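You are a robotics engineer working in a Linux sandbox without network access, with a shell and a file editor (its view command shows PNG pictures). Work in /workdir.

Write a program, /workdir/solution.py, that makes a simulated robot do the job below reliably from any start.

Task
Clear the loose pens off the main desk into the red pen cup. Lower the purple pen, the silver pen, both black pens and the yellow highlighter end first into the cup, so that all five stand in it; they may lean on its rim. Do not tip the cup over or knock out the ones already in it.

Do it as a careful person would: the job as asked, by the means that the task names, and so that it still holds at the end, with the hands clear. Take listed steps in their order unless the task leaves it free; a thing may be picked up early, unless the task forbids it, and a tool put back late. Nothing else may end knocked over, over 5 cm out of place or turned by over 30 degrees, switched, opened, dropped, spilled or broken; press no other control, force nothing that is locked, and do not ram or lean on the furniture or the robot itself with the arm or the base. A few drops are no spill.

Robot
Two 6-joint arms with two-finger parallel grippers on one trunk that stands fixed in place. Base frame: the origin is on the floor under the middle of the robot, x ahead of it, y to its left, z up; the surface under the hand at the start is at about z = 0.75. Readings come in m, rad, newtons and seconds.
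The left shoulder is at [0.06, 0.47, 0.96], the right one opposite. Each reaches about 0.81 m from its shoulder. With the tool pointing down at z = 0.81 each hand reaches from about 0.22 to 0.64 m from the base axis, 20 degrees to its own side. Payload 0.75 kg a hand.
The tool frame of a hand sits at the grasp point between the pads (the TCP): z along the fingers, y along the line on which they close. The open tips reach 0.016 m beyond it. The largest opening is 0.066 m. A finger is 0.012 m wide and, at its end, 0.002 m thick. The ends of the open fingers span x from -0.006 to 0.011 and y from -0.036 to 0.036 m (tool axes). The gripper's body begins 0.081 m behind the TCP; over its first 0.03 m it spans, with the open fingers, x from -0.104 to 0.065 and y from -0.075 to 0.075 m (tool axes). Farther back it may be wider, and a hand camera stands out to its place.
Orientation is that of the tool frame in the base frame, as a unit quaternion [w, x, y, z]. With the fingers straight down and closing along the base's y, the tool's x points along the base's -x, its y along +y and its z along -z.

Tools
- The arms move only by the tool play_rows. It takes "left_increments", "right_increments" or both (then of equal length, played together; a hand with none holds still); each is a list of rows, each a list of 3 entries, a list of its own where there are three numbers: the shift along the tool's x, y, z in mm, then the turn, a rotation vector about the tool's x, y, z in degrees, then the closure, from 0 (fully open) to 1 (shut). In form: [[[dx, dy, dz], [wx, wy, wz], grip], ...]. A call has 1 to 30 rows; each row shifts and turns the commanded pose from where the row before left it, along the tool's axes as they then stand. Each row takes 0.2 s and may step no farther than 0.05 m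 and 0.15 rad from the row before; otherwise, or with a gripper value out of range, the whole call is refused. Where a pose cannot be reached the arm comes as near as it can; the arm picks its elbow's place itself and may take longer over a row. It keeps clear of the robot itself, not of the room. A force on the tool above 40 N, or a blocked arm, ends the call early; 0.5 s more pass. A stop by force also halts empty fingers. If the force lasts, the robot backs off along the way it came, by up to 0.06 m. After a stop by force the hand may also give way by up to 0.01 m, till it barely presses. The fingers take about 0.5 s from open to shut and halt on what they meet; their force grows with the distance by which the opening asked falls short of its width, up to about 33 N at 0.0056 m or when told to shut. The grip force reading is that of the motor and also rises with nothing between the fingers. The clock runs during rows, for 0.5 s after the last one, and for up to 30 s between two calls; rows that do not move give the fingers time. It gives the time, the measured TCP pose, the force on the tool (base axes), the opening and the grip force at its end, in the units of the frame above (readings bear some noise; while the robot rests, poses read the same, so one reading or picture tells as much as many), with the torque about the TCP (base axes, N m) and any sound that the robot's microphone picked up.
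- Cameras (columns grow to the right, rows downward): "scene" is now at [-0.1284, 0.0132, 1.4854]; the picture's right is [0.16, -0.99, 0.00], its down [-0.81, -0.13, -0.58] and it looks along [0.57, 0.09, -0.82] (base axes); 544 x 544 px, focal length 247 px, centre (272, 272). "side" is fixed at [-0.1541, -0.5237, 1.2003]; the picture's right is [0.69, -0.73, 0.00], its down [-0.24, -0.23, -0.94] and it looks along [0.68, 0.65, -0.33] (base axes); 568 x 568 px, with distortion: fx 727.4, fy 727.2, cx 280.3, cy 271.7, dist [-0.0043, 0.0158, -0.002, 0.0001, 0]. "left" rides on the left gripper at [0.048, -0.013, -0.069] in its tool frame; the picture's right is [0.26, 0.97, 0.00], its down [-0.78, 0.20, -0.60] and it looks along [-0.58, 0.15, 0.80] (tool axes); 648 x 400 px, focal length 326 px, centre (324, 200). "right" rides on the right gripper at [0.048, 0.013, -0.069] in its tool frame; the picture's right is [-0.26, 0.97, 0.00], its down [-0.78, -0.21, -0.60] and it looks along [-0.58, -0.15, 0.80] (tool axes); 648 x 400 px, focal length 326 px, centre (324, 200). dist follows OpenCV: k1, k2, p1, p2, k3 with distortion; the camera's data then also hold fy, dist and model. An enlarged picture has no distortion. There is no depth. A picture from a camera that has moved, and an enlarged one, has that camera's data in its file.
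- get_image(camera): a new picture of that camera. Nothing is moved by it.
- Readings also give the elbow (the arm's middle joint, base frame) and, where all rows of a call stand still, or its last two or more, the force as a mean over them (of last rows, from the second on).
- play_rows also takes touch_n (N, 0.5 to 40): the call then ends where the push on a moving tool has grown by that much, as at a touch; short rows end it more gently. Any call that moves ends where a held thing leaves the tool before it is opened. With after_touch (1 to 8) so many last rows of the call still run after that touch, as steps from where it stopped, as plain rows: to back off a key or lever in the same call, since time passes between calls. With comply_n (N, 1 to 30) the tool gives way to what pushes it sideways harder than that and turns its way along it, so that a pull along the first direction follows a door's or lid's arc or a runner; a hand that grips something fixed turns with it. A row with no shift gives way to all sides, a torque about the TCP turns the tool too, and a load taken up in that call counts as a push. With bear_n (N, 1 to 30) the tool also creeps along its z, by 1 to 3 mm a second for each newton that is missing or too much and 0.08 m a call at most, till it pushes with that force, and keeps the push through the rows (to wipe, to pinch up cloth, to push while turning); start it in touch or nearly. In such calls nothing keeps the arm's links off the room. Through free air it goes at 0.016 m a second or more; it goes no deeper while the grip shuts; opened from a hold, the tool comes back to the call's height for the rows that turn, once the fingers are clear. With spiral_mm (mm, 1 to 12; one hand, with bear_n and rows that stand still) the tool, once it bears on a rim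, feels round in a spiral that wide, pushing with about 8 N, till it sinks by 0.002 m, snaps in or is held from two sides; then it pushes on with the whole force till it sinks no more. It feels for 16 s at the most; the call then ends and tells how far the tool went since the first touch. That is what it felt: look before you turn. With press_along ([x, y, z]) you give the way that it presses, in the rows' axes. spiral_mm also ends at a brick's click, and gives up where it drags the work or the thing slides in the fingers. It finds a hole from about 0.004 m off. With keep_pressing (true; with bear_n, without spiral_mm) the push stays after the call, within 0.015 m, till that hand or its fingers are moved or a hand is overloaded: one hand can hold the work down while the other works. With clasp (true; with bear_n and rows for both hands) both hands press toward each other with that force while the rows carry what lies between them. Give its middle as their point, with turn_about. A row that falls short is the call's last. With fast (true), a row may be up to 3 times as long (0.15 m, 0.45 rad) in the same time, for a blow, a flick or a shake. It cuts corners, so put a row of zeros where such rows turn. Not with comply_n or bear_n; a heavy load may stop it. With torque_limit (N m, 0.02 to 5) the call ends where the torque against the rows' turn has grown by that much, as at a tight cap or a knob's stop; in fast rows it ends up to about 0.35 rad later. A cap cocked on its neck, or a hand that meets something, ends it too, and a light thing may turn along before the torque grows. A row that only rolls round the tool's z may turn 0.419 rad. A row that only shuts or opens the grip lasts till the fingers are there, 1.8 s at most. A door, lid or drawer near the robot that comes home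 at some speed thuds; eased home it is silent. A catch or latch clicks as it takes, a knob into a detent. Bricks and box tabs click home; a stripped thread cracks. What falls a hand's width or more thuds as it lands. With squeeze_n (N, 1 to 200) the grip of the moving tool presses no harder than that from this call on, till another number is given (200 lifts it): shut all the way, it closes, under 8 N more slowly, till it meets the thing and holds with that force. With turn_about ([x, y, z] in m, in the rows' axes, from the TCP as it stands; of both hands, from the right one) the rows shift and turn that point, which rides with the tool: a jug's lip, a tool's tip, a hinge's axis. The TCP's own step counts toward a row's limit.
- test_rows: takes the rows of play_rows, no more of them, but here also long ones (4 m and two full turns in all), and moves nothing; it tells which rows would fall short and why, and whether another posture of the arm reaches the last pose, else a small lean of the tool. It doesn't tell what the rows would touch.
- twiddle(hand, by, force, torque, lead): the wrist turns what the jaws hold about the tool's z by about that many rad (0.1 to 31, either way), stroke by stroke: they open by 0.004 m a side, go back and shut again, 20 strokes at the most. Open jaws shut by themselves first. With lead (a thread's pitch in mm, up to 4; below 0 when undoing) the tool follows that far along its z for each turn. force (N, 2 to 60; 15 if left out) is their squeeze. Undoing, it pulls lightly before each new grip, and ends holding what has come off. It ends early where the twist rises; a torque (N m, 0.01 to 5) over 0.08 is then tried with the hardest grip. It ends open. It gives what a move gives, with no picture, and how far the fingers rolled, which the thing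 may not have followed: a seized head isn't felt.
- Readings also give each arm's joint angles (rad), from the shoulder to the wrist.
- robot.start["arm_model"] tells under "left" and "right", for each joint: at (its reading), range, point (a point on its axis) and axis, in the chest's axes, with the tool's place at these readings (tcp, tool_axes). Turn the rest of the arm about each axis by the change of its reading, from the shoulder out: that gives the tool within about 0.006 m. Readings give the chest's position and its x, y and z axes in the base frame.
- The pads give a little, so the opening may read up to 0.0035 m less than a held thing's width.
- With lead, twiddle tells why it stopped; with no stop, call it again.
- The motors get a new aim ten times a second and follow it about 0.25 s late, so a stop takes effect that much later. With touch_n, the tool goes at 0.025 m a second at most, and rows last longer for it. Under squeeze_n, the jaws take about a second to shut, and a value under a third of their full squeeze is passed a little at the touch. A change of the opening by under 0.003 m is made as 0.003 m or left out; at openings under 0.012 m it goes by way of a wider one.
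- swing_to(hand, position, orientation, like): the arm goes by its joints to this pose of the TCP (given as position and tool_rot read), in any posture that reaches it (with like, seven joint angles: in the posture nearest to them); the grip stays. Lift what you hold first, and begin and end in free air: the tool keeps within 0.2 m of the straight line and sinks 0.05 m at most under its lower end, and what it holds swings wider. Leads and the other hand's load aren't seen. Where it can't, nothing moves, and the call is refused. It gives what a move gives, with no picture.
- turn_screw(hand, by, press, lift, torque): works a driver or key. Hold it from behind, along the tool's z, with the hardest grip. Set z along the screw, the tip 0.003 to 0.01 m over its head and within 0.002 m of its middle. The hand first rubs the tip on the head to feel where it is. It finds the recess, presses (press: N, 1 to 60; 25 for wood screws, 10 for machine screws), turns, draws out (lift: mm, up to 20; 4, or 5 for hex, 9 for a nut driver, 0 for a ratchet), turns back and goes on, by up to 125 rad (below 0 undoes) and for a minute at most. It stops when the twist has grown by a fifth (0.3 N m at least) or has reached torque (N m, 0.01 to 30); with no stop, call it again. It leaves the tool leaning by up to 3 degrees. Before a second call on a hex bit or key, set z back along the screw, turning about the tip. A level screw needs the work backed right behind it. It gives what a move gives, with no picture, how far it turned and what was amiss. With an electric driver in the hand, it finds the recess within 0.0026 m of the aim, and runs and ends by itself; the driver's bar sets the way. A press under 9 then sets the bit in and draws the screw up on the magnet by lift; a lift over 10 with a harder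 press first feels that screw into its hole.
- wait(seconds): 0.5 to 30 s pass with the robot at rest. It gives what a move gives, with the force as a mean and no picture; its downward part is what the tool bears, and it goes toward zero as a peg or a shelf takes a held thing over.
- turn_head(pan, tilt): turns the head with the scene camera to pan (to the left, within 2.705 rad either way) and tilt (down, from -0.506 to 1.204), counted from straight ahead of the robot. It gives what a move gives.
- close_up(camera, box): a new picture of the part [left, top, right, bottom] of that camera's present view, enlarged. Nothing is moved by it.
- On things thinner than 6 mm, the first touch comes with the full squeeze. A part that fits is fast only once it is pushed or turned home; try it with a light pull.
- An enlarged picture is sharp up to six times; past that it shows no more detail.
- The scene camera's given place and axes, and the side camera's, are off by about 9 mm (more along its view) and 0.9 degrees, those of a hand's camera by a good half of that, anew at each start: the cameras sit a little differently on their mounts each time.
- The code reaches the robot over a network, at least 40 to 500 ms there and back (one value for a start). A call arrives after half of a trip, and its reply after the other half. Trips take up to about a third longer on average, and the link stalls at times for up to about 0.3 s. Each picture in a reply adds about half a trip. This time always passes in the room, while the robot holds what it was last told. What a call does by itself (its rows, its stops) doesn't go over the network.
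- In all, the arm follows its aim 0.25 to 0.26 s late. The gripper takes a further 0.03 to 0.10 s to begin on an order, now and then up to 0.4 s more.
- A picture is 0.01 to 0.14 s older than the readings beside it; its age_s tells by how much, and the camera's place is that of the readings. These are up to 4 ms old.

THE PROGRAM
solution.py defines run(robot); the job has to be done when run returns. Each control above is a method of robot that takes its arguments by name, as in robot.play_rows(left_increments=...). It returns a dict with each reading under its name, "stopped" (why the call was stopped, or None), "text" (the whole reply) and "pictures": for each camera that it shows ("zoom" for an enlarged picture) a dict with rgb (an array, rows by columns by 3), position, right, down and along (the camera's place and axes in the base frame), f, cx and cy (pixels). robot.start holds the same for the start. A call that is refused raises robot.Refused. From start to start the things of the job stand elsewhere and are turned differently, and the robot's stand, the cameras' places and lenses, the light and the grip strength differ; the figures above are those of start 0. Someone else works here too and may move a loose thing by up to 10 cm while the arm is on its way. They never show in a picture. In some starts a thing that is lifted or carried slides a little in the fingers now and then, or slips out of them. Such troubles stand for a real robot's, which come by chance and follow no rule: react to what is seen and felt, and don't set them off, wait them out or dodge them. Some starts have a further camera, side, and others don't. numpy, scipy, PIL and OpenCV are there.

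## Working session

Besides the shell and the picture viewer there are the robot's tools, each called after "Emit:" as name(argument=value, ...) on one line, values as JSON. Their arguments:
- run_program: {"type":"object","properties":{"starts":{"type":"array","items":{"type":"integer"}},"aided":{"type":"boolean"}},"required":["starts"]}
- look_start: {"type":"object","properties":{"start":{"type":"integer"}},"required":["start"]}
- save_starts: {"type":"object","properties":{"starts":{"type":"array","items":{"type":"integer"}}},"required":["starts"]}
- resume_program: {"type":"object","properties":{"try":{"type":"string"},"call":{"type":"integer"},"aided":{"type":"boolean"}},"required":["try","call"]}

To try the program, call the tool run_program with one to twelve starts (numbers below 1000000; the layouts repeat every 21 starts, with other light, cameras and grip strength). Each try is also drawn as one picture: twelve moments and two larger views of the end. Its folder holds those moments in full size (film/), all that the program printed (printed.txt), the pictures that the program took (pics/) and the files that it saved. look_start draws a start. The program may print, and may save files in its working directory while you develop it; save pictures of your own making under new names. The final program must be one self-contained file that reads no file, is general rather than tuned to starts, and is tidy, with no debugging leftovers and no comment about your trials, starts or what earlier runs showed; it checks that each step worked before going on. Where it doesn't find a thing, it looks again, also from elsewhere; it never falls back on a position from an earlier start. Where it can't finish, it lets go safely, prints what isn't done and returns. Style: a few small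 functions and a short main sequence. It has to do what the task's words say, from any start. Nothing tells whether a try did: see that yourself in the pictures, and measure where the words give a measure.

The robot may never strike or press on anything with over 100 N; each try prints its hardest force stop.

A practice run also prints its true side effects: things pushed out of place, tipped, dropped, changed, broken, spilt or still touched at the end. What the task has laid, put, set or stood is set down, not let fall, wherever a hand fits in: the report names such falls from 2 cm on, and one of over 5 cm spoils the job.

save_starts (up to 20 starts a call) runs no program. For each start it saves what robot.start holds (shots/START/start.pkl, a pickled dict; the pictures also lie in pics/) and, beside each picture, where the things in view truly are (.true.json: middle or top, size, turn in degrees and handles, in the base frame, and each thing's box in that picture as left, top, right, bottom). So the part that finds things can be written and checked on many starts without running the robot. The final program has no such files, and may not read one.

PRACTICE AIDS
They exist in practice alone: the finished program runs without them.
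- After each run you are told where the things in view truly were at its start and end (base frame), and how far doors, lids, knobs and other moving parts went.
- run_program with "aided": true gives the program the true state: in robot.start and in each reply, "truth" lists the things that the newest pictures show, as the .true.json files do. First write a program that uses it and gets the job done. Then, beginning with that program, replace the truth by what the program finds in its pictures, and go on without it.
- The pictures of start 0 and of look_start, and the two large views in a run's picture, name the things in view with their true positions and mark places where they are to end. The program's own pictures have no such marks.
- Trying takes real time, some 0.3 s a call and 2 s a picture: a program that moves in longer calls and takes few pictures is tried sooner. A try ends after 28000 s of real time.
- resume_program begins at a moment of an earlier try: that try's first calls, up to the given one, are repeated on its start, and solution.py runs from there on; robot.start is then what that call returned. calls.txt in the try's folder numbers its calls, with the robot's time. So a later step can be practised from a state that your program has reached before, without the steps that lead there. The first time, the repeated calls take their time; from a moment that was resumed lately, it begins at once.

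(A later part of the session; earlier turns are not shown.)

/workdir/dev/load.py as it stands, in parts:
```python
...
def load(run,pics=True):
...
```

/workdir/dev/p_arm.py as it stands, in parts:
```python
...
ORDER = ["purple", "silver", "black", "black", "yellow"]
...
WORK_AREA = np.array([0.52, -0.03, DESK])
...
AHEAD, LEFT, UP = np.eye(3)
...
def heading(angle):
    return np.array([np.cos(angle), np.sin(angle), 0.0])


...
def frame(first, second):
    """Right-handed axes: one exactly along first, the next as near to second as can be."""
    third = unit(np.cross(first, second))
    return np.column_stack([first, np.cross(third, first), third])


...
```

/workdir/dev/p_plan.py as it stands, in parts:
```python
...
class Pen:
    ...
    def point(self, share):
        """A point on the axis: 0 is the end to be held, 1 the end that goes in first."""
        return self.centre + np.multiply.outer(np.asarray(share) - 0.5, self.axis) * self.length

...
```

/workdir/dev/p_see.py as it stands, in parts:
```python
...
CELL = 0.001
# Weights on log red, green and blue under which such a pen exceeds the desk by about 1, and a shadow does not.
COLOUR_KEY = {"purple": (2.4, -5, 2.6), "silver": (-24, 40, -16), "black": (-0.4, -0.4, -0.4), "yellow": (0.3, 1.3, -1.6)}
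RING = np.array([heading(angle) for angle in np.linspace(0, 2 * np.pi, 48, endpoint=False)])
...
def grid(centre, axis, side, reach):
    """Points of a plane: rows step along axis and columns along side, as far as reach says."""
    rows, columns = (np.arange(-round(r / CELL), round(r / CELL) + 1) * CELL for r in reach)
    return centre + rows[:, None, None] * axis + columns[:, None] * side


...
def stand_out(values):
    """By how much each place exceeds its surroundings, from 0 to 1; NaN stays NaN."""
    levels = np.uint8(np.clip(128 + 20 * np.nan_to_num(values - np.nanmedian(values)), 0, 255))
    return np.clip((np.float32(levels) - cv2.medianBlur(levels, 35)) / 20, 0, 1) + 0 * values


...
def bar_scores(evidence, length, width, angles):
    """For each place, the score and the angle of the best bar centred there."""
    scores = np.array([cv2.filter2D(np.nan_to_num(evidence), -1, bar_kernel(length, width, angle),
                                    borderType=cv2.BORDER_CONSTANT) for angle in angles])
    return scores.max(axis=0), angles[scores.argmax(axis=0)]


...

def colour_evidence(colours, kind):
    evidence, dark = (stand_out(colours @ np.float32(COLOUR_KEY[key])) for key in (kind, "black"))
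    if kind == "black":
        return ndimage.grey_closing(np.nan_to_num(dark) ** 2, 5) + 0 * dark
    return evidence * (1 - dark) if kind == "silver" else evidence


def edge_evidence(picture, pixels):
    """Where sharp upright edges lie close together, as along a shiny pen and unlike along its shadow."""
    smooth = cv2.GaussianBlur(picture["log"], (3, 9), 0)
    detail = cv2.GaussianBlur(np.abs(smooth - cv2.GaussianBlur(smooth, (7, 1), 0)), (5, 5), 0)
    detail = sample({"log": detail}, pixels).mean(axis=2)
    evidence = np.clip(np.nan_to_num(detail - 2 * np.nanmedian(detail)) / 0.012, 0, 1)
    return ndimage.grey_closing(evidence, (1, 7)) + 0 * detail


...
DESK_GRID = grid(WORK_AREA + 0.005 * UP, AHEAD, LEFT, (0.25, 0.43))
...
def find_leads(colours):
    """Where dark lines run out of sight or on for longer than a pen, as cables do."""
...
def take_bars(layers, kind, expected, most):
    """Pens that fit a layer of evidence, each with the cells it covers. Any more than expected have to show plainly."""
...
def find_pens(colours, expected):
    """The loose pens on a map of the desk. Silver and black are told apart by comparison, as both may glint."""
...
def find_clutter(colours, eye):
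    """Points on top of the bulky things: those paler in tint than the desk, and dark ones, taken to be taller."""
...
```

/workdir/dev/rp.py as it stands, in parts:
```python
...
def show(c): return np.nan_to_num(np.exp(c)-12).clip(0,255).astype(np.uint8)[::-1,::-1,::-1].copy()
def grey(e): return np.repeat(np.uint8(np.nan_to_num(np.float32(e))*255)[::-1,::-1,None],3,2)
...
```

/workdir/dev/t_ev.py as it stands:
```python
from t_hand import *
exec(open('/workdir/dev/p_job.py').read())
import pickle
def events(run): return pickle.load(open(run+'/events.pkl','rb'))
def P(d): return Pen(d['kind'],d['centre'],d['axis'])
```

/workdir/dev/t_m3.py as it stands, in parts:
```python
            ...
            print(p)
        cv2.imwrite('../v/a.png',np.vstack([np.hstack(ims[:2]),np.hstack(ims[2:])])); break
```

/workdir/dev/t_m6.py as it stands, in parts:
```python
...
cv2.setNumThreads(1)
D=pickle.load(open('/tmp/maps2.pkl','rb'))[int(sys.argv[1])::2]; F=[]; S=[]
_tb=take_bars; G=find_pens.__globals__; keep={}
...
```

```bash
cd /workdir/dev; cat sum.py; echo -----; cat calls.py; echo -----; cat tags.py; echo ----; cat t_ins.py; echo; cat t_plan.py; df -h /workdir /tmp
```

```text
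import sys,re
for r in sys.argv[1:]:
    t=open(r+'/dbg.txt').read()
    print(r[-12:],'seat',' '.join(f'{a}/{b}/{g[3:]}' for a,b,g in re.findall(r'seat \[[^,]*, ([^,]*), [^\]]*\] F(\S+) gap (\S+)',t)),'| dz',' '.join(re.findall(r'held \S+ d \[\S+ \S+ (\S+)\]',t)),'| in',' '.join(re.findall(r'down (\S+) \[[^\]]*\] F\S+ +(?:\|rel|p\d+ held)',t)),'| drop',' '.join(str(max(map(int,re.findall(r'\], (-?\d+)\)',l) or [0]))) for l in re.findall(r'released (.*)',t)),'| cup',re.findall(r'SURVEY t \d+ cup (\[[^\]]*\])',t)[::max(1,t.count('SURVEY')-1)])
    for l in re.findall(r'!(?:stow|survey|search|plan_grasp)[^\n]*',t): print('     ',l[:130])
-----
import sys; sys.path.insert(0,'/workdir/dev')
from load import *
from scipy.spatial.transform import Rotation as R
np.set_printoptions(precision=1,suppress=True,linewidth=220)
run,a,b=sys.argv[1:4]
log=load(run,False)
for i in range(int(a),min(int(b)+1,len(log))):
    name,kw,r,n=log[i]
    if 'left_position' not in r: print(i,name,kw.get('camera'),n['tag']); continue
    h=kw.get('hand') or ('left' if 'left_increments' in kw else 'right')
    rows=kw.get(h+'_increments',[]); w,x,y,z=r[h+'_tool_rot']
    print(i,name,n['tag'],h,len(rows),'cl',round(rows[-1][2],2) if rows else '',f"t {r['t']:.1f}",np.array(r[h+'_position'])*1e3,R.from_quat([x,y,z,w]).as_matrix()[:,2].round(2).tolist(),'F',np.array(r[h+'_ft_force']),'gap',r[h+'_finger_gap'],r[h+'_grasp_force'],np.delete(r[h+'_joint angles'],2).round(2).tolist(),(r['stopped'] or '')[:60])
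-----
import sys; sys.path.insert(0,'/workdir/dev')
from load import *; from mont import mont
run,cols,h,*sel=sys.argv[1:]
log=load(run,False); ims=[];lab=[]; k=0
pics=[(n.get('tag',''),c,p['file']) for name,kw,r,n in log[1:] for c,p in r['pictures'].items()]
if not sel:
    print([(i,t,c) for i,(t,c,f) in enumerate(pics)]); sys.exit()
idx=[]
for s in sel:
    if s[0].isdigit():
        a,_,b=s.partition('-'); idx+=list(range(int(a),int(b or a)+1))
    else:
        t,_,c=s.partition(':'); idx+=[i for i,p in enumerate(pics) if p[0]==t and (not c or (p[1]=='zoom')==(c=='z'))]
mont([pics[i][2] for i in idx],int(cols),'v/a.png',int(h),[f'{i} {pics[i][0]}' for i in idx])
----
from rp import *
rows=[]
for run in sorted(glob.glob('../runs/01[3-9]_*')):
    log=load(run,False); E=events(run)
    for k,(name,a,b,args,err,r) in enumerate(E):
        if name=='descend' and not err and args[3][0]>0.1:
            T=next(log[i][2]['truth'] for i in range(a,0,-1) if log[i][2].get('pictures') and 'truth' in log[i][2]); c=[t for t in T if t['name']=='pen cup']
            if not c: continue
            c=np.array(c[0]['centre']); P=[np.array(t['centre'])-c for t in T if t['name'] in('pen','highlighter') and 0.8<t['centre'][2]<0.84]
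            held=[e for e in E[:k] if e[0]=='sight_held' and e[5]][-1][5]; rot=args[2]; ax=rot@held['axis']
            back=bearing(-rot[:,2]); d=[abs((np.degrees(bearing(p)-back)+180)%360-180) for p in P]
            T2=next((log[i][2]['truth'] for i in range(b,len(log)) if log[i][2].get('pictures') and 'truth' in log[i][2]),None); c2=[t for t in T2 if t['name']=='pen cup']
            mv=np.array(c2[0]['centre'])-c if c2 else np.zeros(3)
            rows.append((run[-3:]+run[9:11],held['kind'][0],args[0]['hand'][0],len(P),round(r*1e3) if r is not None else -99,round(min(d,default=180)),round(-np.degrees(ax[0])),(mv[:2]*1e3).round().astype(int).tolist(),[round(np.degrees(bearing(p))) for p in P]))
for r in rows:
    if r[4]>9 or r[5]<55 or np.hypot(*r[7])>9: print(*r)
print(len(rows)); 
for kind in 'psby':
    R=[r for r in rows if r[1]==kind]; print(kind,len(R),sum(r[4]>19 for r in R),np.mean([r[7] for r in R],0).round(1))
B=np.array([b for r in rows if r[1]=='y' for b in r[8]]); print(np.histogram(B,np.arange(-180,181,30)))

from t_ev import *
M=pickle.load(open('/tmp/maps.pkl','rb')); from layouts import things
def clear(points,spots,radius,height):
    if not len(spots): return 0.099
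    out=spatial.distance.cdist(points[:,:2],np.asarray(spots)[:,:2]).min(axis=1)-radius; over=points[:,2]-DESK-height
    return np.where((out>0)&(over>0),np.hypot(out,over),np.maximum(out,over)).min()
for s in map(int,sys.argv[1:]):
    tag,c,K=M[s]
    t=time.time(); c=np.float32(c); pens=find_pens(c,ORDER); K=[Pen(*k) for k in K]; T=things(s)
    off=K[0].centre-kinds(T)[0][1]['centre']; cup=np.array([t['centre'] for t in T if t['name']=='pen cup'][0])+off; cup[2]=DESK
    sc=Scene(cup,pens,find_clutter(c),None); out=[]
    for kind in ORDER:
        g=plan_grasp(kind,sc,[]); pos,rot=g.pose(); held=g.held(); ci,R=plan_insertion(g.hand,held,sc)
        outline=hand_outline(g.pen.width+FINGER_ROOM); pts=np.vstack([outline@rot.T+p for p in(pos,pos-0.025*rot[:,2],pos-0.08*rot[:,2])])
        c1=clear(pts,[sc.cup],CUP_RADIUS,CUP_HEIGHT); c2=clear(pts,sc.clutter,0,0.042); d=R@held.axis
        e=min(inverse(g.hand,*p)[2] for p in(g.pose(),g.overhead(),g.pose(HOVER))); ei=inverse(g.hand,standing_position(held,R,cup+0.0*AHEAD)-d*STANDBY,R)[2]
        out.append(f"{g.hand[0]} s{g.stub*1e3:.0f} t{np.degrees(g.tilt):.0f} r{np.degrees(g.roll):.0f} {min(c1,c2,.099)*1e3:.0f} e{e:.1f} c{grasp_cost(g,sc):.0f}+{ci:.0f} a{abs(np.degrees(bearing(R[:,2]))):.0f} l{-np.degrees(d[0]):.0f},{-np.degrees(d[1]):.0f} e{ei:.1f}")
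        sc.pens=[p for p in sc.pens if np.any(p.centre!=g.pen.centre)]
    print(s,' | '.join(out))
Filesystem      Size  Used Avail Use% Mounted on
/dev/vda        252G  5.3G   76G   7% /
/dev/vda        252G  5.3G   76G   7% /
```

```bash
cd /workdir/dev; cat > t_m7.py <<'E'
from rp import *
D=pickle.load(open('/tmp/maps2.pkl','rb'))
print([d[0] for d in D])
sel=sys.argv[1:]; rows=[]
for tag,c,K in D:
    if any(s in tag for s in sel):
        c=np.float32(c); im=show(c)
        cl=find_clutter(c,np.array([-0.128,0.013,1.485]))
        def px(p): return int((DESK_GRID[0,-1,1]-p[1])*1e3),int((DESK_GRID[-1,0,0]-p[0])*1e3)
        for p in cl: cv2.circle(im,px(p),1,(0,0,255) if p[2]>0.81 else (255,0,0),-1)
        cv2.putText(im,tag,(5,20),0,0.7,(0,255,0),2)
        rows.append(im)
while len(rows)%2: rows.append(rows[0]*0)
cv2.imwrite('../v/a.png',np.vstack([np.hstack(rows[i:i+2]) for i in range(0,len(rows),2)]))
E
python3 t_m7.py 46:5 109 152 154
```

```text
['011_42:5', '011_43:5', '011_44:5', '011_45:5', '011_46:5', '011_47:5', '011_48:5', '011_49:5', '011_50:5', '011_51:5', '011_52:5', '011_53:5', '012_54:5', '012_55:5', '012_56:5', '012_57:5', '012_58:5', '012_59:5', '012_60:5', '012_61:5', '012_62:5', '009_2:5', '009_4:5', '009_7:5', '009_9:5', '010_16:5', '010_4:5', '010_6:5', '010_7:5', '010_9:5', '013_start108', '013_start114', '013_start118', '013_start121', '014_start108', '014_start114', '014_start118', '014_start119', '014_start121', '014_start123', '015_start107', '015_start109', '015_start115', '015_start116', '015_start120', '015_start124', '015_start125', '015_start142', '016_start126', '016_start128', '016_start130', '016_start136', '016_start141', '016_start145', '016_start146', '016_start163', '017_start147', '017_start148', '017_start149', '017_start152',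 '017_start153', '017_start154', '017_start155', '017_start157', '017_start159', '017_start161', '017_start164', '017_start166']
```

View /workdir/v/a.png

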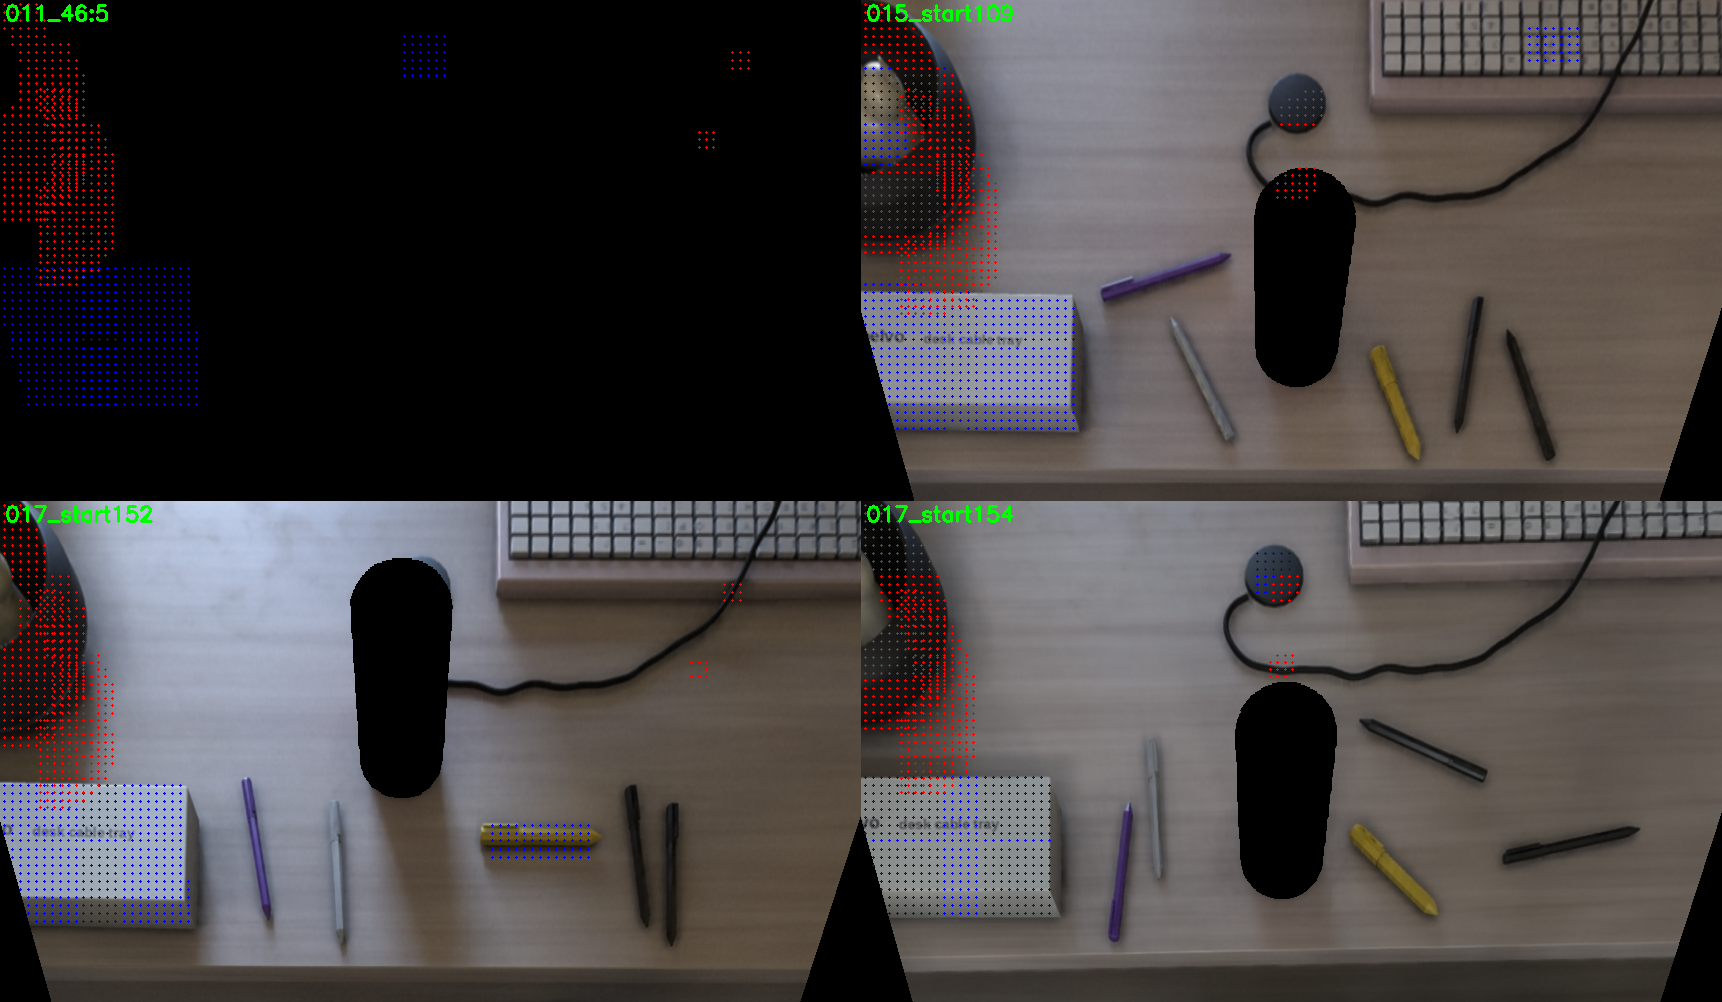

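```bash
cd /workdir/dev; cat > t_m8.py <<'E'
from rp import *
D=pickle.load(open('/tmp/maps2.pkl','rb'))
sel=sys.argv[1:]; rows=[]
for tag,c,K in D:
    if any(s in tag for s in sel):
        c=np.float32(c); c=c-np.nanmedian(c)+4.8; im=show(c)
        def px(p): return int((DESK_GRID[0,-1,1]-p[1])*1e3),int((DESK_GRID[-1,0,0]-p[0])*1e3)
        for p in find_pens(c,ORDER):
            for s in (0,1): cv2.circle(im,px(p.point(s)),3,(0,255,0),1)
            cv2.putText(im,p.kind[0],px(p.point(1.15)),0,0.6,(0,255,0),1)
        cv2.putText(im,tag,(5,20),0,0.7,(0,255,0),2)
        rows.append(np.hstack([x[130:,100:760] for x in [im]+[grey(colour_evidence(c,kind)) for kind in('silver','black')]]))
cv2.imwrite('../v/a.png',np.vstack(rows))
E
python3 t_m8.py 56:5 159 155
```

```text
(no output)
```

View /workdir/v/a.png

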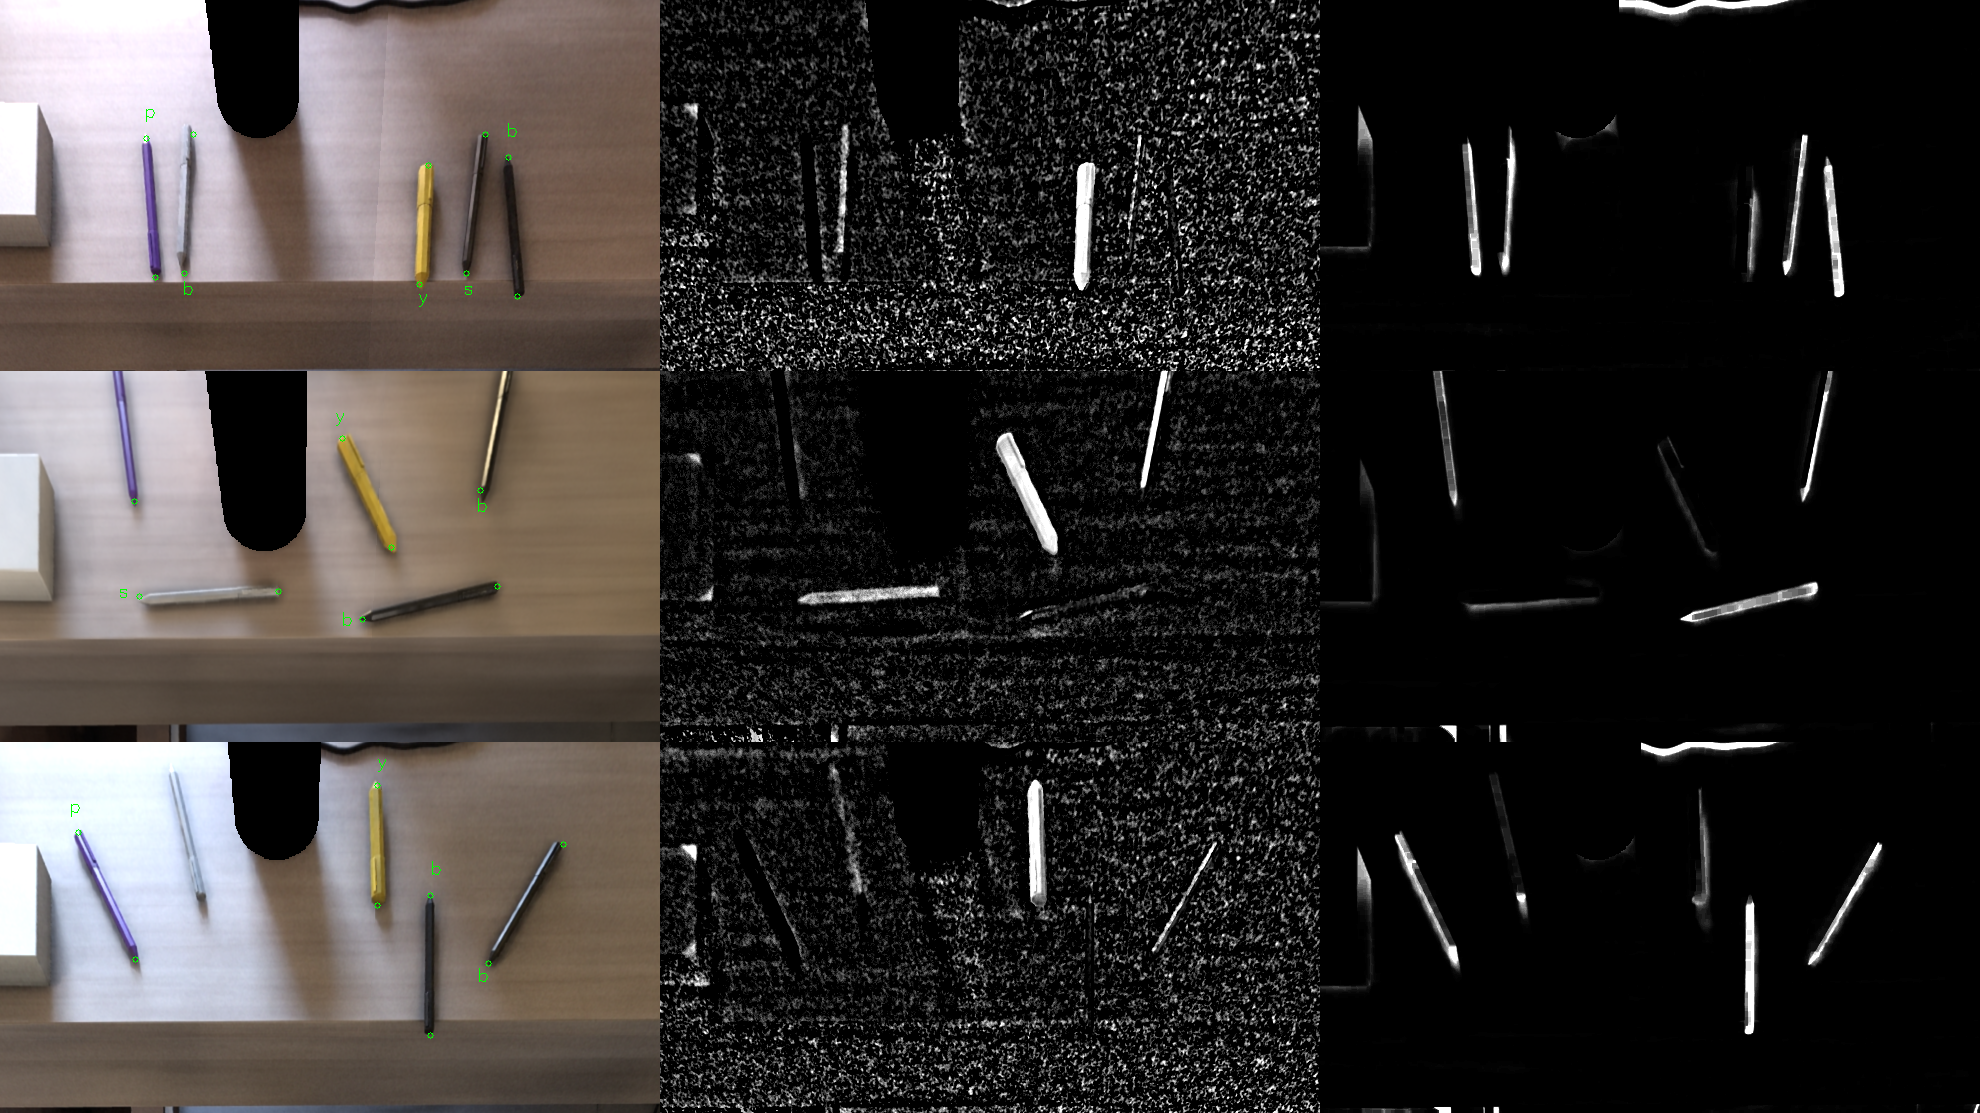

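```bash
cd /workdir/dev; cat > t_m9.py <<'E'
from rp import *
D=pickle.load(open('/tmp/maps2.pkl','rb'))
F={'silver':[],'black':[]}
for tag,c,K in D:
    c=np.float32(c); b=c.mean(2); tint=c@np.float32(COLOUR_KEY['silver'])
    for k in K:
        p=Pen(*k)
        if p.kind not in F: continue
        pts=grid(p.centre,p.axis,np.cross(UP,p.axis),(0.055,0.016))
        idx=((pts-DESK_GRID[0,0])[...,:2]/CELL).transpose(2,0,1)
        s=ndimage.map_coordinates(b,idx,order=1,cval=np.nan); bg=np.nanmean(np.fmax(s[:,:3].mean(1),s[:,-3:].mean(1)))
        s=s-bg
        mn=np.nanmedian(s[:,6:-6].min(1)); integ=np.nanmedian((-s[:,4:-4]).clip(0).sum(1)); net=np.nanmedian((-s[:,4:-4]).sum(1))
        F[p.kind].append((round(float(mn),2),round(float(integ),1),round(float(net),1),tag))
for j in range(3):
    print('feature',j)
    for kind in F:
        L=sorted(F[kind],key=lambda f:f[j]); print(' ',kind,[(f[j],f[3][-6:]) for f in L[:4]],'...',[(f[j],f[3][-6:]) for f in L[-4:]])
E
python3 t_m9.py 2>&1 | grep -v Warn
```

```text
feature 0
  silver [(-1.0, '2_55:5'), (-0.93, '2_59:5'), (-0.87, '2_56:5'), (-0.87, 'art118')] ... [(-0.12, 'art166'), (-0.1, 'art124'), (-0.1, 'art145'), (0.05, 'art155')]
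  black [(-1.38, '1_49:5'), (-1.34, '1_49:5'), (-1.32, '1_42:5'), (-1.32, 'art107')] ... [(-0.24, 'art153'), (-0.0, 'art154'), (0.0, 'art155'), (0.06, 'art154')]
feature 1
  silver [(0.0, 'art155'), (0.9, 'art145'), (1.0, 'art166'), (1.2, 'art124')] ... [(7.0, 'art118'), (7.1, '2_59:5'), (7.1, 'art118'), (8.7, '2_55:5')]
  black [(0.0, 'art154'), (0.0, 'art154'), (0.0, 'art155'), (2.9, 'art153')] ... [(14.7, '10_7:5'), (14.7, 'art159'), (16.6, '1_49:5'), (17.9, '1_49:5')]
feature 2
  silver [(-1.6, 'art155'), (0.9, 'art145'), (1.0, 'art166'), (1.1, 'art124')] ... [(7.0, '2_59:5'), (7.0, 'art118'), (7.0, 'art118'), (8.6, '2_55:5')]
  black [(-1.6, 'art154'), (-1.0, 'art155'), (-0.5, 'art154'), (2.9, 'art153')] ... [(14.7, '10_7:5'), (14.7, 'art159'), (16.6, '1_49:5'), (17.8, '1_49:5')]
```

```bash
cd /workdir/dev; cat > t_m9.py <<'E'
from rp import *
D=pickle.load(open('/tmp/maps2.pkl','rb'))
S=[]
for tag,c,K in D:
    c=np.float32(c)
    for k in K:
        p=Pen(*k)
        if p.kind not in('silver','black'): continue
        pts=grid(p.centre,p.axis,np.cross(UP,p.axis),(0.08,0.03))
        idx=((pts-DESK_GRID[0,0])[...,:2]/CELL).transpose(2,0,1)
        s=np.stack([ndimage.map_coordinates(c[...,j],idx,order=1,cval=np.nan) for j in range(3)],2)
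        S.append((p.kind,tag,s-np.nanmedian(s,axis=(0,1))))
pickle.dump(S,open('/tmp/strips.pkl','wb'))
def dark(s): return np.nanmedian((-s[25:-25].mean(2)).clip(0).sum(1))
rows=[]
for kind,rev in(('silver',1),('black',0)):
    L=sorted([s for s in S if s[0]==kind],key=lambda s:dark(s[2]),reverse=rev)[:15]; row=[]
    for _,tag,s in L:
        im=cv2.resize(show(s+4.9),None,fx=2,fy=2); cv2.putText(im,tag[-6:],(2,14),0,0.45,(0,255,0),1); cv2.putText(im,f'{dark(s):.1f}',(2,30),0,0.45,(0,255,0),1); row.append(im)
    rows.append(np.hstack(row))
cv2.imwrite('../v/a.png',np.vstack(rows))
E
python3 t_m9.py 2>&1 | grep -v Warn
```

```text
  def dark(s): return np.nanmedian((-s[25:-25].mean(2)).clip(0).sum(1))
```

View /workdir/v/a.png

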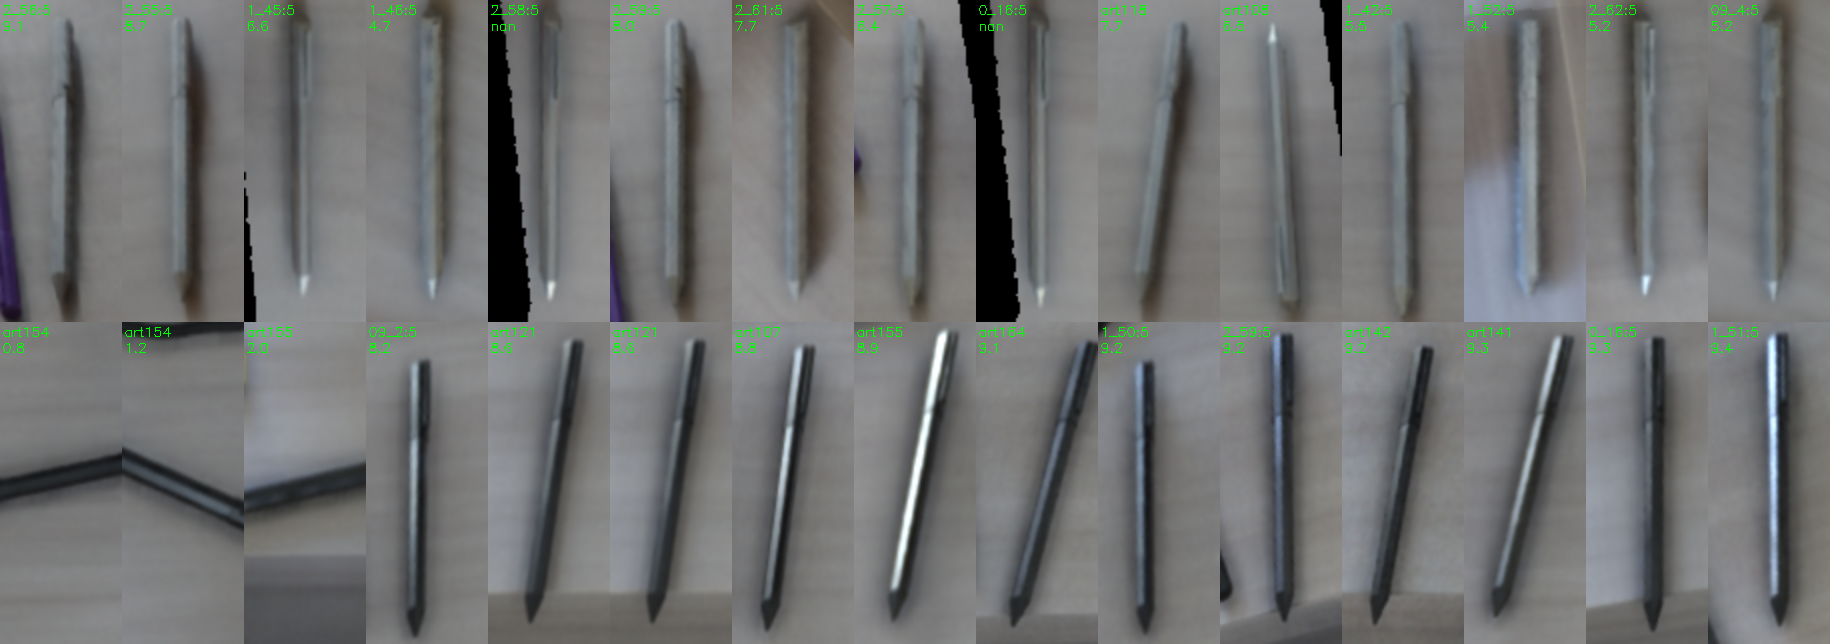

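```bash
cd /workdir/dev; grep -n "def find_pens" -A28 old/*.py | tail -60; cat > t_m10.py <<'E'
from rp import *
cv2.setNumThreads(1)
half=int(sys.argv[1]); D=pickle.load(open('/tmp/maps2.pkl','rb'))[half::2]; out=[]
for tag,c,K in D:
    c=np.float32(c); free=~find_leads(c)
    for kind in ("yellow","purple"):
        for pen,cells in take_bars([colour_evidence(c,kind)],kind,1,1): free&=~cells
    s,b=(np.nan_to_num(colour_evidence(c,k))*free for k in('silver','black'))
    K=[Pen(*k) for k in K]; found=[]
    L=np.array([s,b])
    for j in range(5):
        sc,an=np.stack([bar_scores(l,0.14,0.009,np.radians(np.arange(0,180,4))) for l in L],axis=1)
        sc[:,np.abs(DESK_GRID[...,0]-WORK_AREA[0])>0.2]=0
        best=np.unravel_index(sc.argmax(),sc.shape); pen=Pen('x',DESK_GRID[best[1:]],heading(an[best])); 
        along,_,across=np.moveaxis(np.abs((DESK_GRID-pen.centre)@frame(pen.axis,UP)),2,0); m=(along<0.078)&(across<0.0085); L=L*~m
        k=min(K,key=lambda k:np.linalg.norm((k.centre-pen.centre)[:2])); kind=k.kind if np.linalg.norm((k.centre-pen.centre)[:2])<0.02 else 'none'
        found.append((kind,float(sc[best]),int(best[0]),pen.centre,pen.axis))
    out.append((tag,free,found))
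pickle.dump(out,open(f'/tmp/found{half}.pkl','wb'))
E
(python3 t_m10.py 0 & python3 t_m10.py 1; wait) 2>&1 | grep -v -i Warn
```

```text
old/p_see.py:219:def find_pens(colours, expected):
old/p_see.py-220-    """The loose pens on a map of the desk. Those that are not expected there have to show more plainly."""
old/p_see.py-221-    pens, expected, colours, leads = [], list(expected), colours.copy(), find_leads(colours)
old/p_see.py-222-    for kind in ("yellow", "purple", "silver", "black", "black"):
old/p_see.py-223-        evidence = colour_evidence(colours, kind) * ~(leads & (kind in ("black", "silver")))
old/p_see.py-224-        scores, angles = bar_scores(evidence, *PEN_SIZE[kind], np.radians(np.arange(0, 180, 4)))
old/p_see.py-225-        scores[np.abs(DESK_GRID[..., 0] - WORK_AREA[0]) > 0.2] = 0
old/p_see.py-226-        cell = np.unravel_index(scores.argmax(), scores.shape)
old/p_see.py-227-        if scores[cell] > (0.3 if sum(pen.kind == kind for pen in pens) < expected.count(kind) else 0.5):
old/p_see.py-228-            pens.append(Pen(kind, DESK_GRID[cell], heading(angles[cell])))
old/p_see.py-229-            along, _, across = np.abs((DESK_GRID - DESK_GRID[cell]) @ frame(pens[-1].axis, UP)).T
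old/p_see.py-230-            colours[((along < pens[-1].length / 2 + 0.008) & (across < pens[-1].width / 2 + 0.004)).T] = np.nan
old/p_see.py-231-    return pens
old/p_see.py-232-
old/p_see.py-233-
old/p_see.py-234-def find_clutter(colours):
old/p_see.py-235-    """Points on the bulky things that are paler in tint than the desk."""
old/p_see.py-236-    tint = colours @ np.float32(COLOUR_KEY["silver"])
old/p_see.py-237-    tint = cv2.blur(np.nan_to_num(tint - np.nanmedian(tint)), (9, 9)).clip(0)
old/p_see.py-238-    bulky = ndimage.binary_opening(cv2.morphologyEx(tint, cv2.MORPH_TOPHAT, np.ones((201, 1))) > 0.45, np.ones((35, 35)))
old/p_see.py-239-    return DESK_GRID[::8, ::8][bulky[::8, ::8]]
old/p_see.py-240-
old/p_see.py-241-
```

```bash
cd /workdir/dev; cat > t_m11.py <<'E'
from rp import *
D={d[0]:d for d in pickle.load(open('/tmp/maps2.pkl','rb'))}
O=pickle.load(open('/tmp/found0.pkl','rb'))+pickle.load(open('/tmp/found1.pkl','rb'))
R=[]
for tag,free,found in O:
    c=np.float32(D[tag][1]); shade=c@np.float32(COLOUR_KEY['black']); tint=c@np.float32(COLOUR_KEY['silver'])
    f=[]
    for kind,sc,layer,centre,axis in found:
        pts=grid(centre,axis,np.cross(UP,axis),(0.055,0.02)); idx=((pts-DESK_GRID[0,0])[...,:2]/CELL).transpose(2,0,1)
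        s=ndimage.map_coordinates(shade,idx,order=1,cval=np.nan); s=s-np.nanpercentile(s,35)
        t=ndimage.map_coordinates(tint,idx,order=1,cval=np.nan); t=t-np.nanmedian(t)
        core=s[:,12:-12]
        f.append((kind,round(sc,2),layer,round(float(np.nanmedian(core.max(1))),2),round(float(np.nanmean(core.clip(0)**2)),2),round(float(np.nanmean(np.abs(core))),2)))
    R.append((tag,f))
print('order problems')
for tag,f in R:
    if sorted(k[0] for k in f[:3])!=['black','black','silver']: print(tag,f)
print('silver scores',sorted((k[1],t[-6:]) for t,f in R for k in f if k[0]=='silver')[:8])
print('black scores',sorted((k[1],t[-6:]) for t,f in R for k in f if k[0]=='black')[:8])
print('false scores',sorted((k[1],k[2],t[-6:]) for t,f in R for k in f if k[0]=='none')[-10:])
for j in(3,4,5):
    M=[(round(min(k[j] for k in f if k[0]=='black')-max(k[j] for k in f if k[0]=='silver'),2),t[-6:]) for t,f in R if any(k[0]=='silver' for k in f)]
    print(j,'margins',sorted(M)[:6],'silver max',sorted(k[j] for t,f in R for k in f if k[0]=='silver')[-5:],'black min',sorted(k[j] for t,f in R for k in f if k[0]=='black')[:5])
E
python3 t_m11.py 2>&1 | grep -v -i Warn
```

```text
  f.append((kind,round(sc,2),layer,round(float(np.nanmedian(core.max(1))),2),round(float(np.nanmean(core.clip(0)**2)),2),round(float(np.nanmean(np.abs(core))),2)))
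order problems
silver scores [(0.18, '2_59:5'), (0.22, 'art159'), (0.23, 'art118'), (0.23, 'art118'), (0.23, 'art124'), (0.32, '1_45:5'), (0.33, '2_55:5'), (0.35, '2_54:5')]
black scores [(0.41, '09_7:5'), (0.41, '10_7:5'), (0.45, 'art141'), (0.46, 'art115'), (0.47, '09_2:5'), (0.48, 'art120'), (0.48, 'art141'), (0.49, '1_49:5')]
false scores [(0.24, 0, '10_9:5'), (0.24, 0, 'art136'), (0.25, 0, 'art128'), (0.25, 0, 'art164'), (0.26, 0, 'art107'), (0.28, 0, '1_44:5'), (0.28, 0, 'art149'), (0.34, 0, 'art123'), (0.34, 0, 'art163'), (0.36, 0, 'art161')]
3 margins [(0.04, '2_59:5'), (0.07, '2_55:5'), (0.08, '2_56:5'), (0.18, 'art118'), (0.2, 'art115'), (0.22, 'art124')] silver max [1.03, 1.04, 1.05, 1.11, 1.14] black min [1.01, 1.02, 1.03, 1.06, 1.07]
4 margins [(0.01, '2_55:5'), (0.04, '2_56:5'), (0.08, '2_59:5'), (0.14, 'art118'), (0.18, 'art115'), (0.18, 'art118')] silver max [0.32, 0.34, 0.35, 0.39, 0.44] black min [0.33, 0.34, 0.34, 0.37, 0.37]
5 margins [(0.03, '2_55:5'), (0.06, '2_56:5'), (0.09, 'art115'), (0.1, '2_59:5'), (0.11, 'art124'), (0.13, 'art118')] silver max [0.46, 0.46, 0.47, 0.54, 0.56] black min [0.48, 0.49, 0.5, 0.5, 0.51]
```

```bash
cd /workdir/dev; cat > t_m12.py <<'E'
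from rp import *
cv2.setNumThreads(1)
half=int(sys.argv[1])
D={d[0]:d for d in pickle.load(open('/tmp/maps2.pkl','rb'))[half::2]}
O=pickle.load(open(f'/tmp/found{half}.pkl','rb')); R=[]
A=np.radians(np.arange(0,180,4))
def cells(centre,axis,w,l=0.078):
    along,_,across=np.moveaxis(np.abs((DESK_GRID-centre)@frame(axis,UP)),2,0); return (along<l)&(across<w)
for tag,free,found in O:
    c=np.float32(D[tag][1]); shade=c@np.float32(COLOUR_KEY['black']); tint=c@np.float32(COLOUR_KEY['silver'])
    free=free.copy()
    for k in found:
        if k[0]=='black': free&=~cells(k[3],k[4],0.011)
    S=[k for k in found if k[0]=='silver'][0]; near=cells(S[3],S[4],0.012,0.025); far=~cells(S[3],S[4],0.025,0.14)&(np.abs(DESK_GRID[...,0]-WORK_AREA[0])<0.2)
    dark=np.nan_to_num(stand_out(shade)); t0=np.nan_to_num(stand_out(tint))
    ts=cv2.GaussianBlur(np.nan_to_num(tint-np.nanmedian(tint)),(0,0),1.5)+0*tint; t1=np.nan_to_num(stand_out(1.5*ts))
    near_dark=cv2.dilate(dark,np.ones((11,11),np.uint8))
    layers={'A':t0*(1-dark),'t0':t0,'t1':t1,'t1(1-d)':t1*(1-dark),'t0+d':(t0+dark).clip(0,1),'t1+.6d':(t1+.6*dark).clip(0,1),'t1*nd':t1*(0.3+3*near_dark).clip(0,1)}
    r={}
    for n,l in layers.items():
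        sc,_=bar_scores(np.float32(l*free),0.14,0.009,A); sf=np.where(far,sc,0); w=np.unravel_index(sf.argmax(),sf.shape)
        r[n]=(round(float(sc[near].max()),2),round(float(sf.max()),2),DESK_GRID[w][:2].round(2).tolist())
    R.append((tag,r))
pickle.dump(R,open(f'/tmp/lay{half}.pkl','wb'))
E
(python3 t_m12.py 0 & python3 t_m12.py 1; wait) 2>&1 | grep -v -i Warn
cat > t_m13.py <<'E'
import pickle
R=pickle.load(open('/tmp/lay0.pkl','rb'))+pickle.load(open('/tmp/lay1.pkl','rb'))
for n in R[0][1]:
    print(n,'true',sorted(r[n][0] for t,r in R)[:6],'false',sorted((r[n][1],r[n][2]) for t,r in R)[-5:],'margin',sorted(round(r[n][0]-r[n][1],2) for t,r in R)[:5])
E
python3 t_m13.py
```

```text
A true [0.22, 0.32, 0.35, 0.38, 0.4, 0.45] false [(0.28, [0.33, 0.12]), (0.28, [0.45, 0.33]), (0.34, [0.42, -0.0]), (0.34, [0.7, -0.45]), (0.36, [0.7, -0.45])] margin [0.01, 0.11, 0.16, 0.18, 0.19]
t0 true [0.28, 0.34, 0.4, 0.42, 0.43, 0.47] false [(0.28, [0.33, 0.12]), (0.28, [0.45, 0.33]), (0.34, [0.42, -0.0]), (0.34, [0.71, -0.45]), (0.37, [0.7, -0.45])] margin [0.06, 0.13, 0.2, 0.22, 0.22]
t1 true [0.42, 0.47, 0.55, 0.58, 0.6, 0.62] false [(0.32, [0.45, 0.33]), (0.36, [0.7, 0.34]), (0.42, [0.71, -0.45]), (0.44, [0.7, -0.45]), (0.47, [0.42, -0.0])] margin [0.18, 0.2, 0.31, 0.33, 0.34]
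t1(1-d) true [0.33, 0.44, 0.48, 0.53, 0.56, 0.58] false [(0.32, [0.45, 0.33]), (0.35, [0.7, 0.34]), (0.42, [0.7, -0.45]), (0.42, [0.71, -0.45]), (0.47, [0.42, -0.0])] margin [0.1, 0.18, 0.26, 0.26, 0.29]
t0+d true [0.41, 0.42, 0.44, 0.47, 0.5, 0.51] false [(0.36, [0.72, -0.16]), (0.37, [0.66, -0.19]), (0.37, [0.68, -0.19]), (0.37, [0.72, -0.12]), (0.38, [0.7, -0.45])] margin [0.11, 0.13, 0.14, 0.15, 0.16]
t1+.6d true [0.44, 0.53, 0.57, 0.58, 0.6, 0.63] false [(0.32, [0.34, 0.13]), (0.34, [0.7, 0.34]), (0.42, [0.71, -0.45]), (0.44, [0.7, -0.45]), (0.45, [0.42, -0.0])] margin [0.17, 0.27, 0.3, 0.3, 0.32]
t1*nd true [0.43, 0.46, 0.56, 0.56, 0.59, 0.6] false [(0.3, [0.32, 0.12]), (0.3, [0.7, 0.33]), (0.3, [0.71, -0.16]), (0.31, [0.7, -0.45]), (0.36, [0.7, -0.45])] margin [0.21, 0.28, 0.35, 0.36, 0.4]
```

```bash
cd /workdir/dev; python3 - <<'E'
s=open('p_see.py').read()
old=s[s.index("def colour_evidence"):s.index("def edge_evidence")]
new='''def colour_evidence(colours, kind):
    """How much each place looks like such a pen. Silver is a faint tint, which counts most beside a shadow."""
    key = colours @ np.float32(COLOUR_KEY[kind])
    if kind == "black":
        return ndimage.grey_closing(np.nan_to_num(stand_out(key)) ** 2, 5) + 0 * key
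    if kind == "silver":
        shadow = ndimage.grey_dilation(np.nan_to_num(stand_out(colours @ np.float32(COLOUR_KEY["black"]))), 11)
        smooth = cv2.GaussianBlur(np.nan_to_num(key - np.nanmedian(key)), (0, 0), 1.5) + 0 * key
        return stand_out(smooth) * np.minimum(0.3 + 3 * shadow, 1)
    return stand_out(key)


'''
s=s.replace(old,new).replace('"silver": (-24, 40, -16)','"silver": (-36, 60, -24)').replace('np.ones((201, 1))) > 0.45','np.ones((201, 1))) > 0.68')
open('p_see.py','w').write(s)
E
grep -n "import\|exec" t_ev.py | head; (python3 t_m10.py 0 & python3 t_m10.py 1; wait) 2>&1 | grep -v -i Warn
cat > t_m11.py <<'E'
from rp import *
D={d[0]:d for d in pickle.load(open('/tmp/maps2.pkl','rb'))}
O=pickle.load(open('/tmp/found0.pkl','rb'))+pickle.load(open('/tmp/found1.pkl','rb'))
R=[]
for tag,free,found in O:
    c=np.float32(D[tag][1]); shade=c@np.float32(COLOUR_KEY['black']); sil=np.nan_to_num(colour_evidence(c,'silver')); blk=np.nan_to_num(colour_evidence(c,'black'))
    f=[]
    for kind,sc,layer,centre,axis in found:
        along,_,across=np.moveaxis(np.abs((DESK_GRID-centre)@frame(axis,UP)),2,0); m=(along<0.078)&(across<0.0105)
        s=shade[m]-np.nanmedian(shade[(along<0.078)&(across<0.03)])
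        f.append((kind,round(sc,2),layer,float(np.nanmean(s**2)),float(np.nanmean(sil[m]*(np.abs(s)<0.5))),float(np.nanmean(np.abs(s)>0.7)),float(blk[m].mean()),float(sil[m].mean())))
    R.append((tag,f))
pickle.dump(R,open('/tmp/feat.pkl','wb'))
E
python3 t_m11.py 2>&1 | grep -v -i Warn
cat > t_m14.py <<'E'
import pickle
R=pickle.load(open('/tmp/feat.pkl','rb'))
for tag,f in R:
    if sorted(k[0] for k in f[:3])!=['black','black','silver']: print(tag,f)
print('silver scores',sorted((k[1],t[-6:]) for t,f in R for k in f if k[0]=='silver')[:8])
print('black scores',sorted((k[1],t[-6:]) for t,f in R for k in f if k[0]=='black')[:8])
print('false scores',sorted((k[1],k[2],t[-6:]) for t,f in R for k in f if k[0]=='none')[-10:])
for n,g in {'s2':lambda k:-k[3],'matte':lambda k:k[4],'frac':lambda k:-k[5],'blk':lambda k:-k[6],'matte-s2':lambda k:k[4]-k[3],'matte-frac':lambda k:k[4]-k[5],'matte-blk':lambda k:k[4]-k[6],'sil-blk':lambda k:k[7]-k[6],'sil-2s2':lambda k:k[7]-2*k[3]}.items():
    M=[(round(min(g(k) for k in f if k[0]=='silver')-max(g(k) for k in f if k[0]=='black'),2),t[-6:]) for t,f in R if any(k[0]=='silver' for k in f)]
    print(n,'margins',sorted(M)[:4],'silver min',sorted(round(g(k),2) for t,f in R for k in f if k[0]=='silver')[:5],'black max',sorted(round(g(k),2) for t,f in R for k in f if k[0]=='black')[-5:])
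E
python3 t_m14.py
```

```text
1:from t_hand import *
2:exec(open('/workdir/dev/p_job.py').read())
3:import pickle
silver scores [(0.17, 'art118'), (0.33, '2_55:5'), (0.43, 'art159'), (0.46, '1_45:5'), (0.56, '2_54:5'), (0.56, '2_56:5'), (0.59, '2_58:5'), (0.6, 'art114')]
black scores [(0.46, 'art115'), (0.48, 'art120'), (0.49, '2_59:5'), (0.5, '2_56:5'), (0.5, '2_57:5'), (0.5, 'art128'), (0.54, '2_57:5'), (0.54, '2_60:5')]
false scores [(0.28, 0, 'art107'), (0.28, 0, 'art107'), (0.28, 0, 'art123'), (0.28, 0, 'art164'), (0.29, 0, 'art128'), (0.3, 0, '1_44:5'), (0.3, 0, 'art115'), (0.3, 0, 'art130'), (0.31, 0, 'art163'), (0.36, 0, 'art161')]
s2 margins [(0.04, 'art115'), (0.1, '2_55:5'), (0.12, '2_56:5'), (0.13, '2_59:5')] silver min [-0.3, -0.25, -0.25, -0.23, -0.22] black max [-0.33, -0.33, -0.32, -0.3, -0.28]
matte margins [(0.01, '2_55:5'), (0.03, 'art118'), (0.11, '2_58:5'), (0.12, '2_56:5')] silver min [0.09, 0.09, 0.23, 0.25, 0.26] black max [0.18, 0.19, 0.19, 0.2, 0.2]
frac margins [(0.03, 'art115'), (0.04, '2_55:5'), (0.05, '2_56:5'), (0.05, '2_59:5')] silver min [-0.26, -0.21, -0.21, -0.2, -0.2] black max [-0.21, -0.2, -0.2, -0.2, -0.19]
blk margins [(0.01, '2_55:5'), (0.03, '2_56:5'), (0.04, '2_59:5'), (0.07, 'art118')] silver min [-0.25, -0.2, -0.19, -0.19, -0.18] black max [-0.21, -0.21, -0.2, -0.2, -0.19]
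matte-s2 margins [(0.11, '2_55:5'), (0.22, 'art118'), (0.23, 'art115'), (0.24, '2_56:5')] silver min [-0.2, -0.13, 0.03, 0.05, 0.09] black max [-0.16, -0.16, -0.14, -0.12, -0.11]
matte-frac margins [(0.05, '2_55:5'), (0.15, 'art118'), (0.16, '2_56:5'), (0.22, 'art115')] silver min [-0.17, -0.1, 0.04, 0.08, 0.12] black max [-0.04, -0.03, -0.02, -0.02, 0.01]
matte-blk margins [(0.02, '2_55:5'), (0.1, 'art118'), (0.14, '2_56:5'), (0.27, '2_59:5')] silver min [-0.15, -0.1, 0.05, 0.1, 0.13] black max [-0.04, -0.04, -0.01, -0.01, -0.0]
sil-blk margins [(-0.24, '2_55:5'), (-0.05, 'art118'), (0.01, '2_56:5'), (0.05, 'art155')] silver min [-0.14, -0.08, 0.08, 0.11, 0.16] black max [0.14, 0.14, 0.15, 0.22, 0.28]
sil-2s2 margins [(-0.05, '2_55:5'), (0.22, '2_56:5'), (0.22, 'art115'), (0.26, 'art118')] silver min [-0.5, -0.33, -0.19, -0.18, -0.08] black max [-0.33, -0.29, -0.25, -0.25, -0.22]
```

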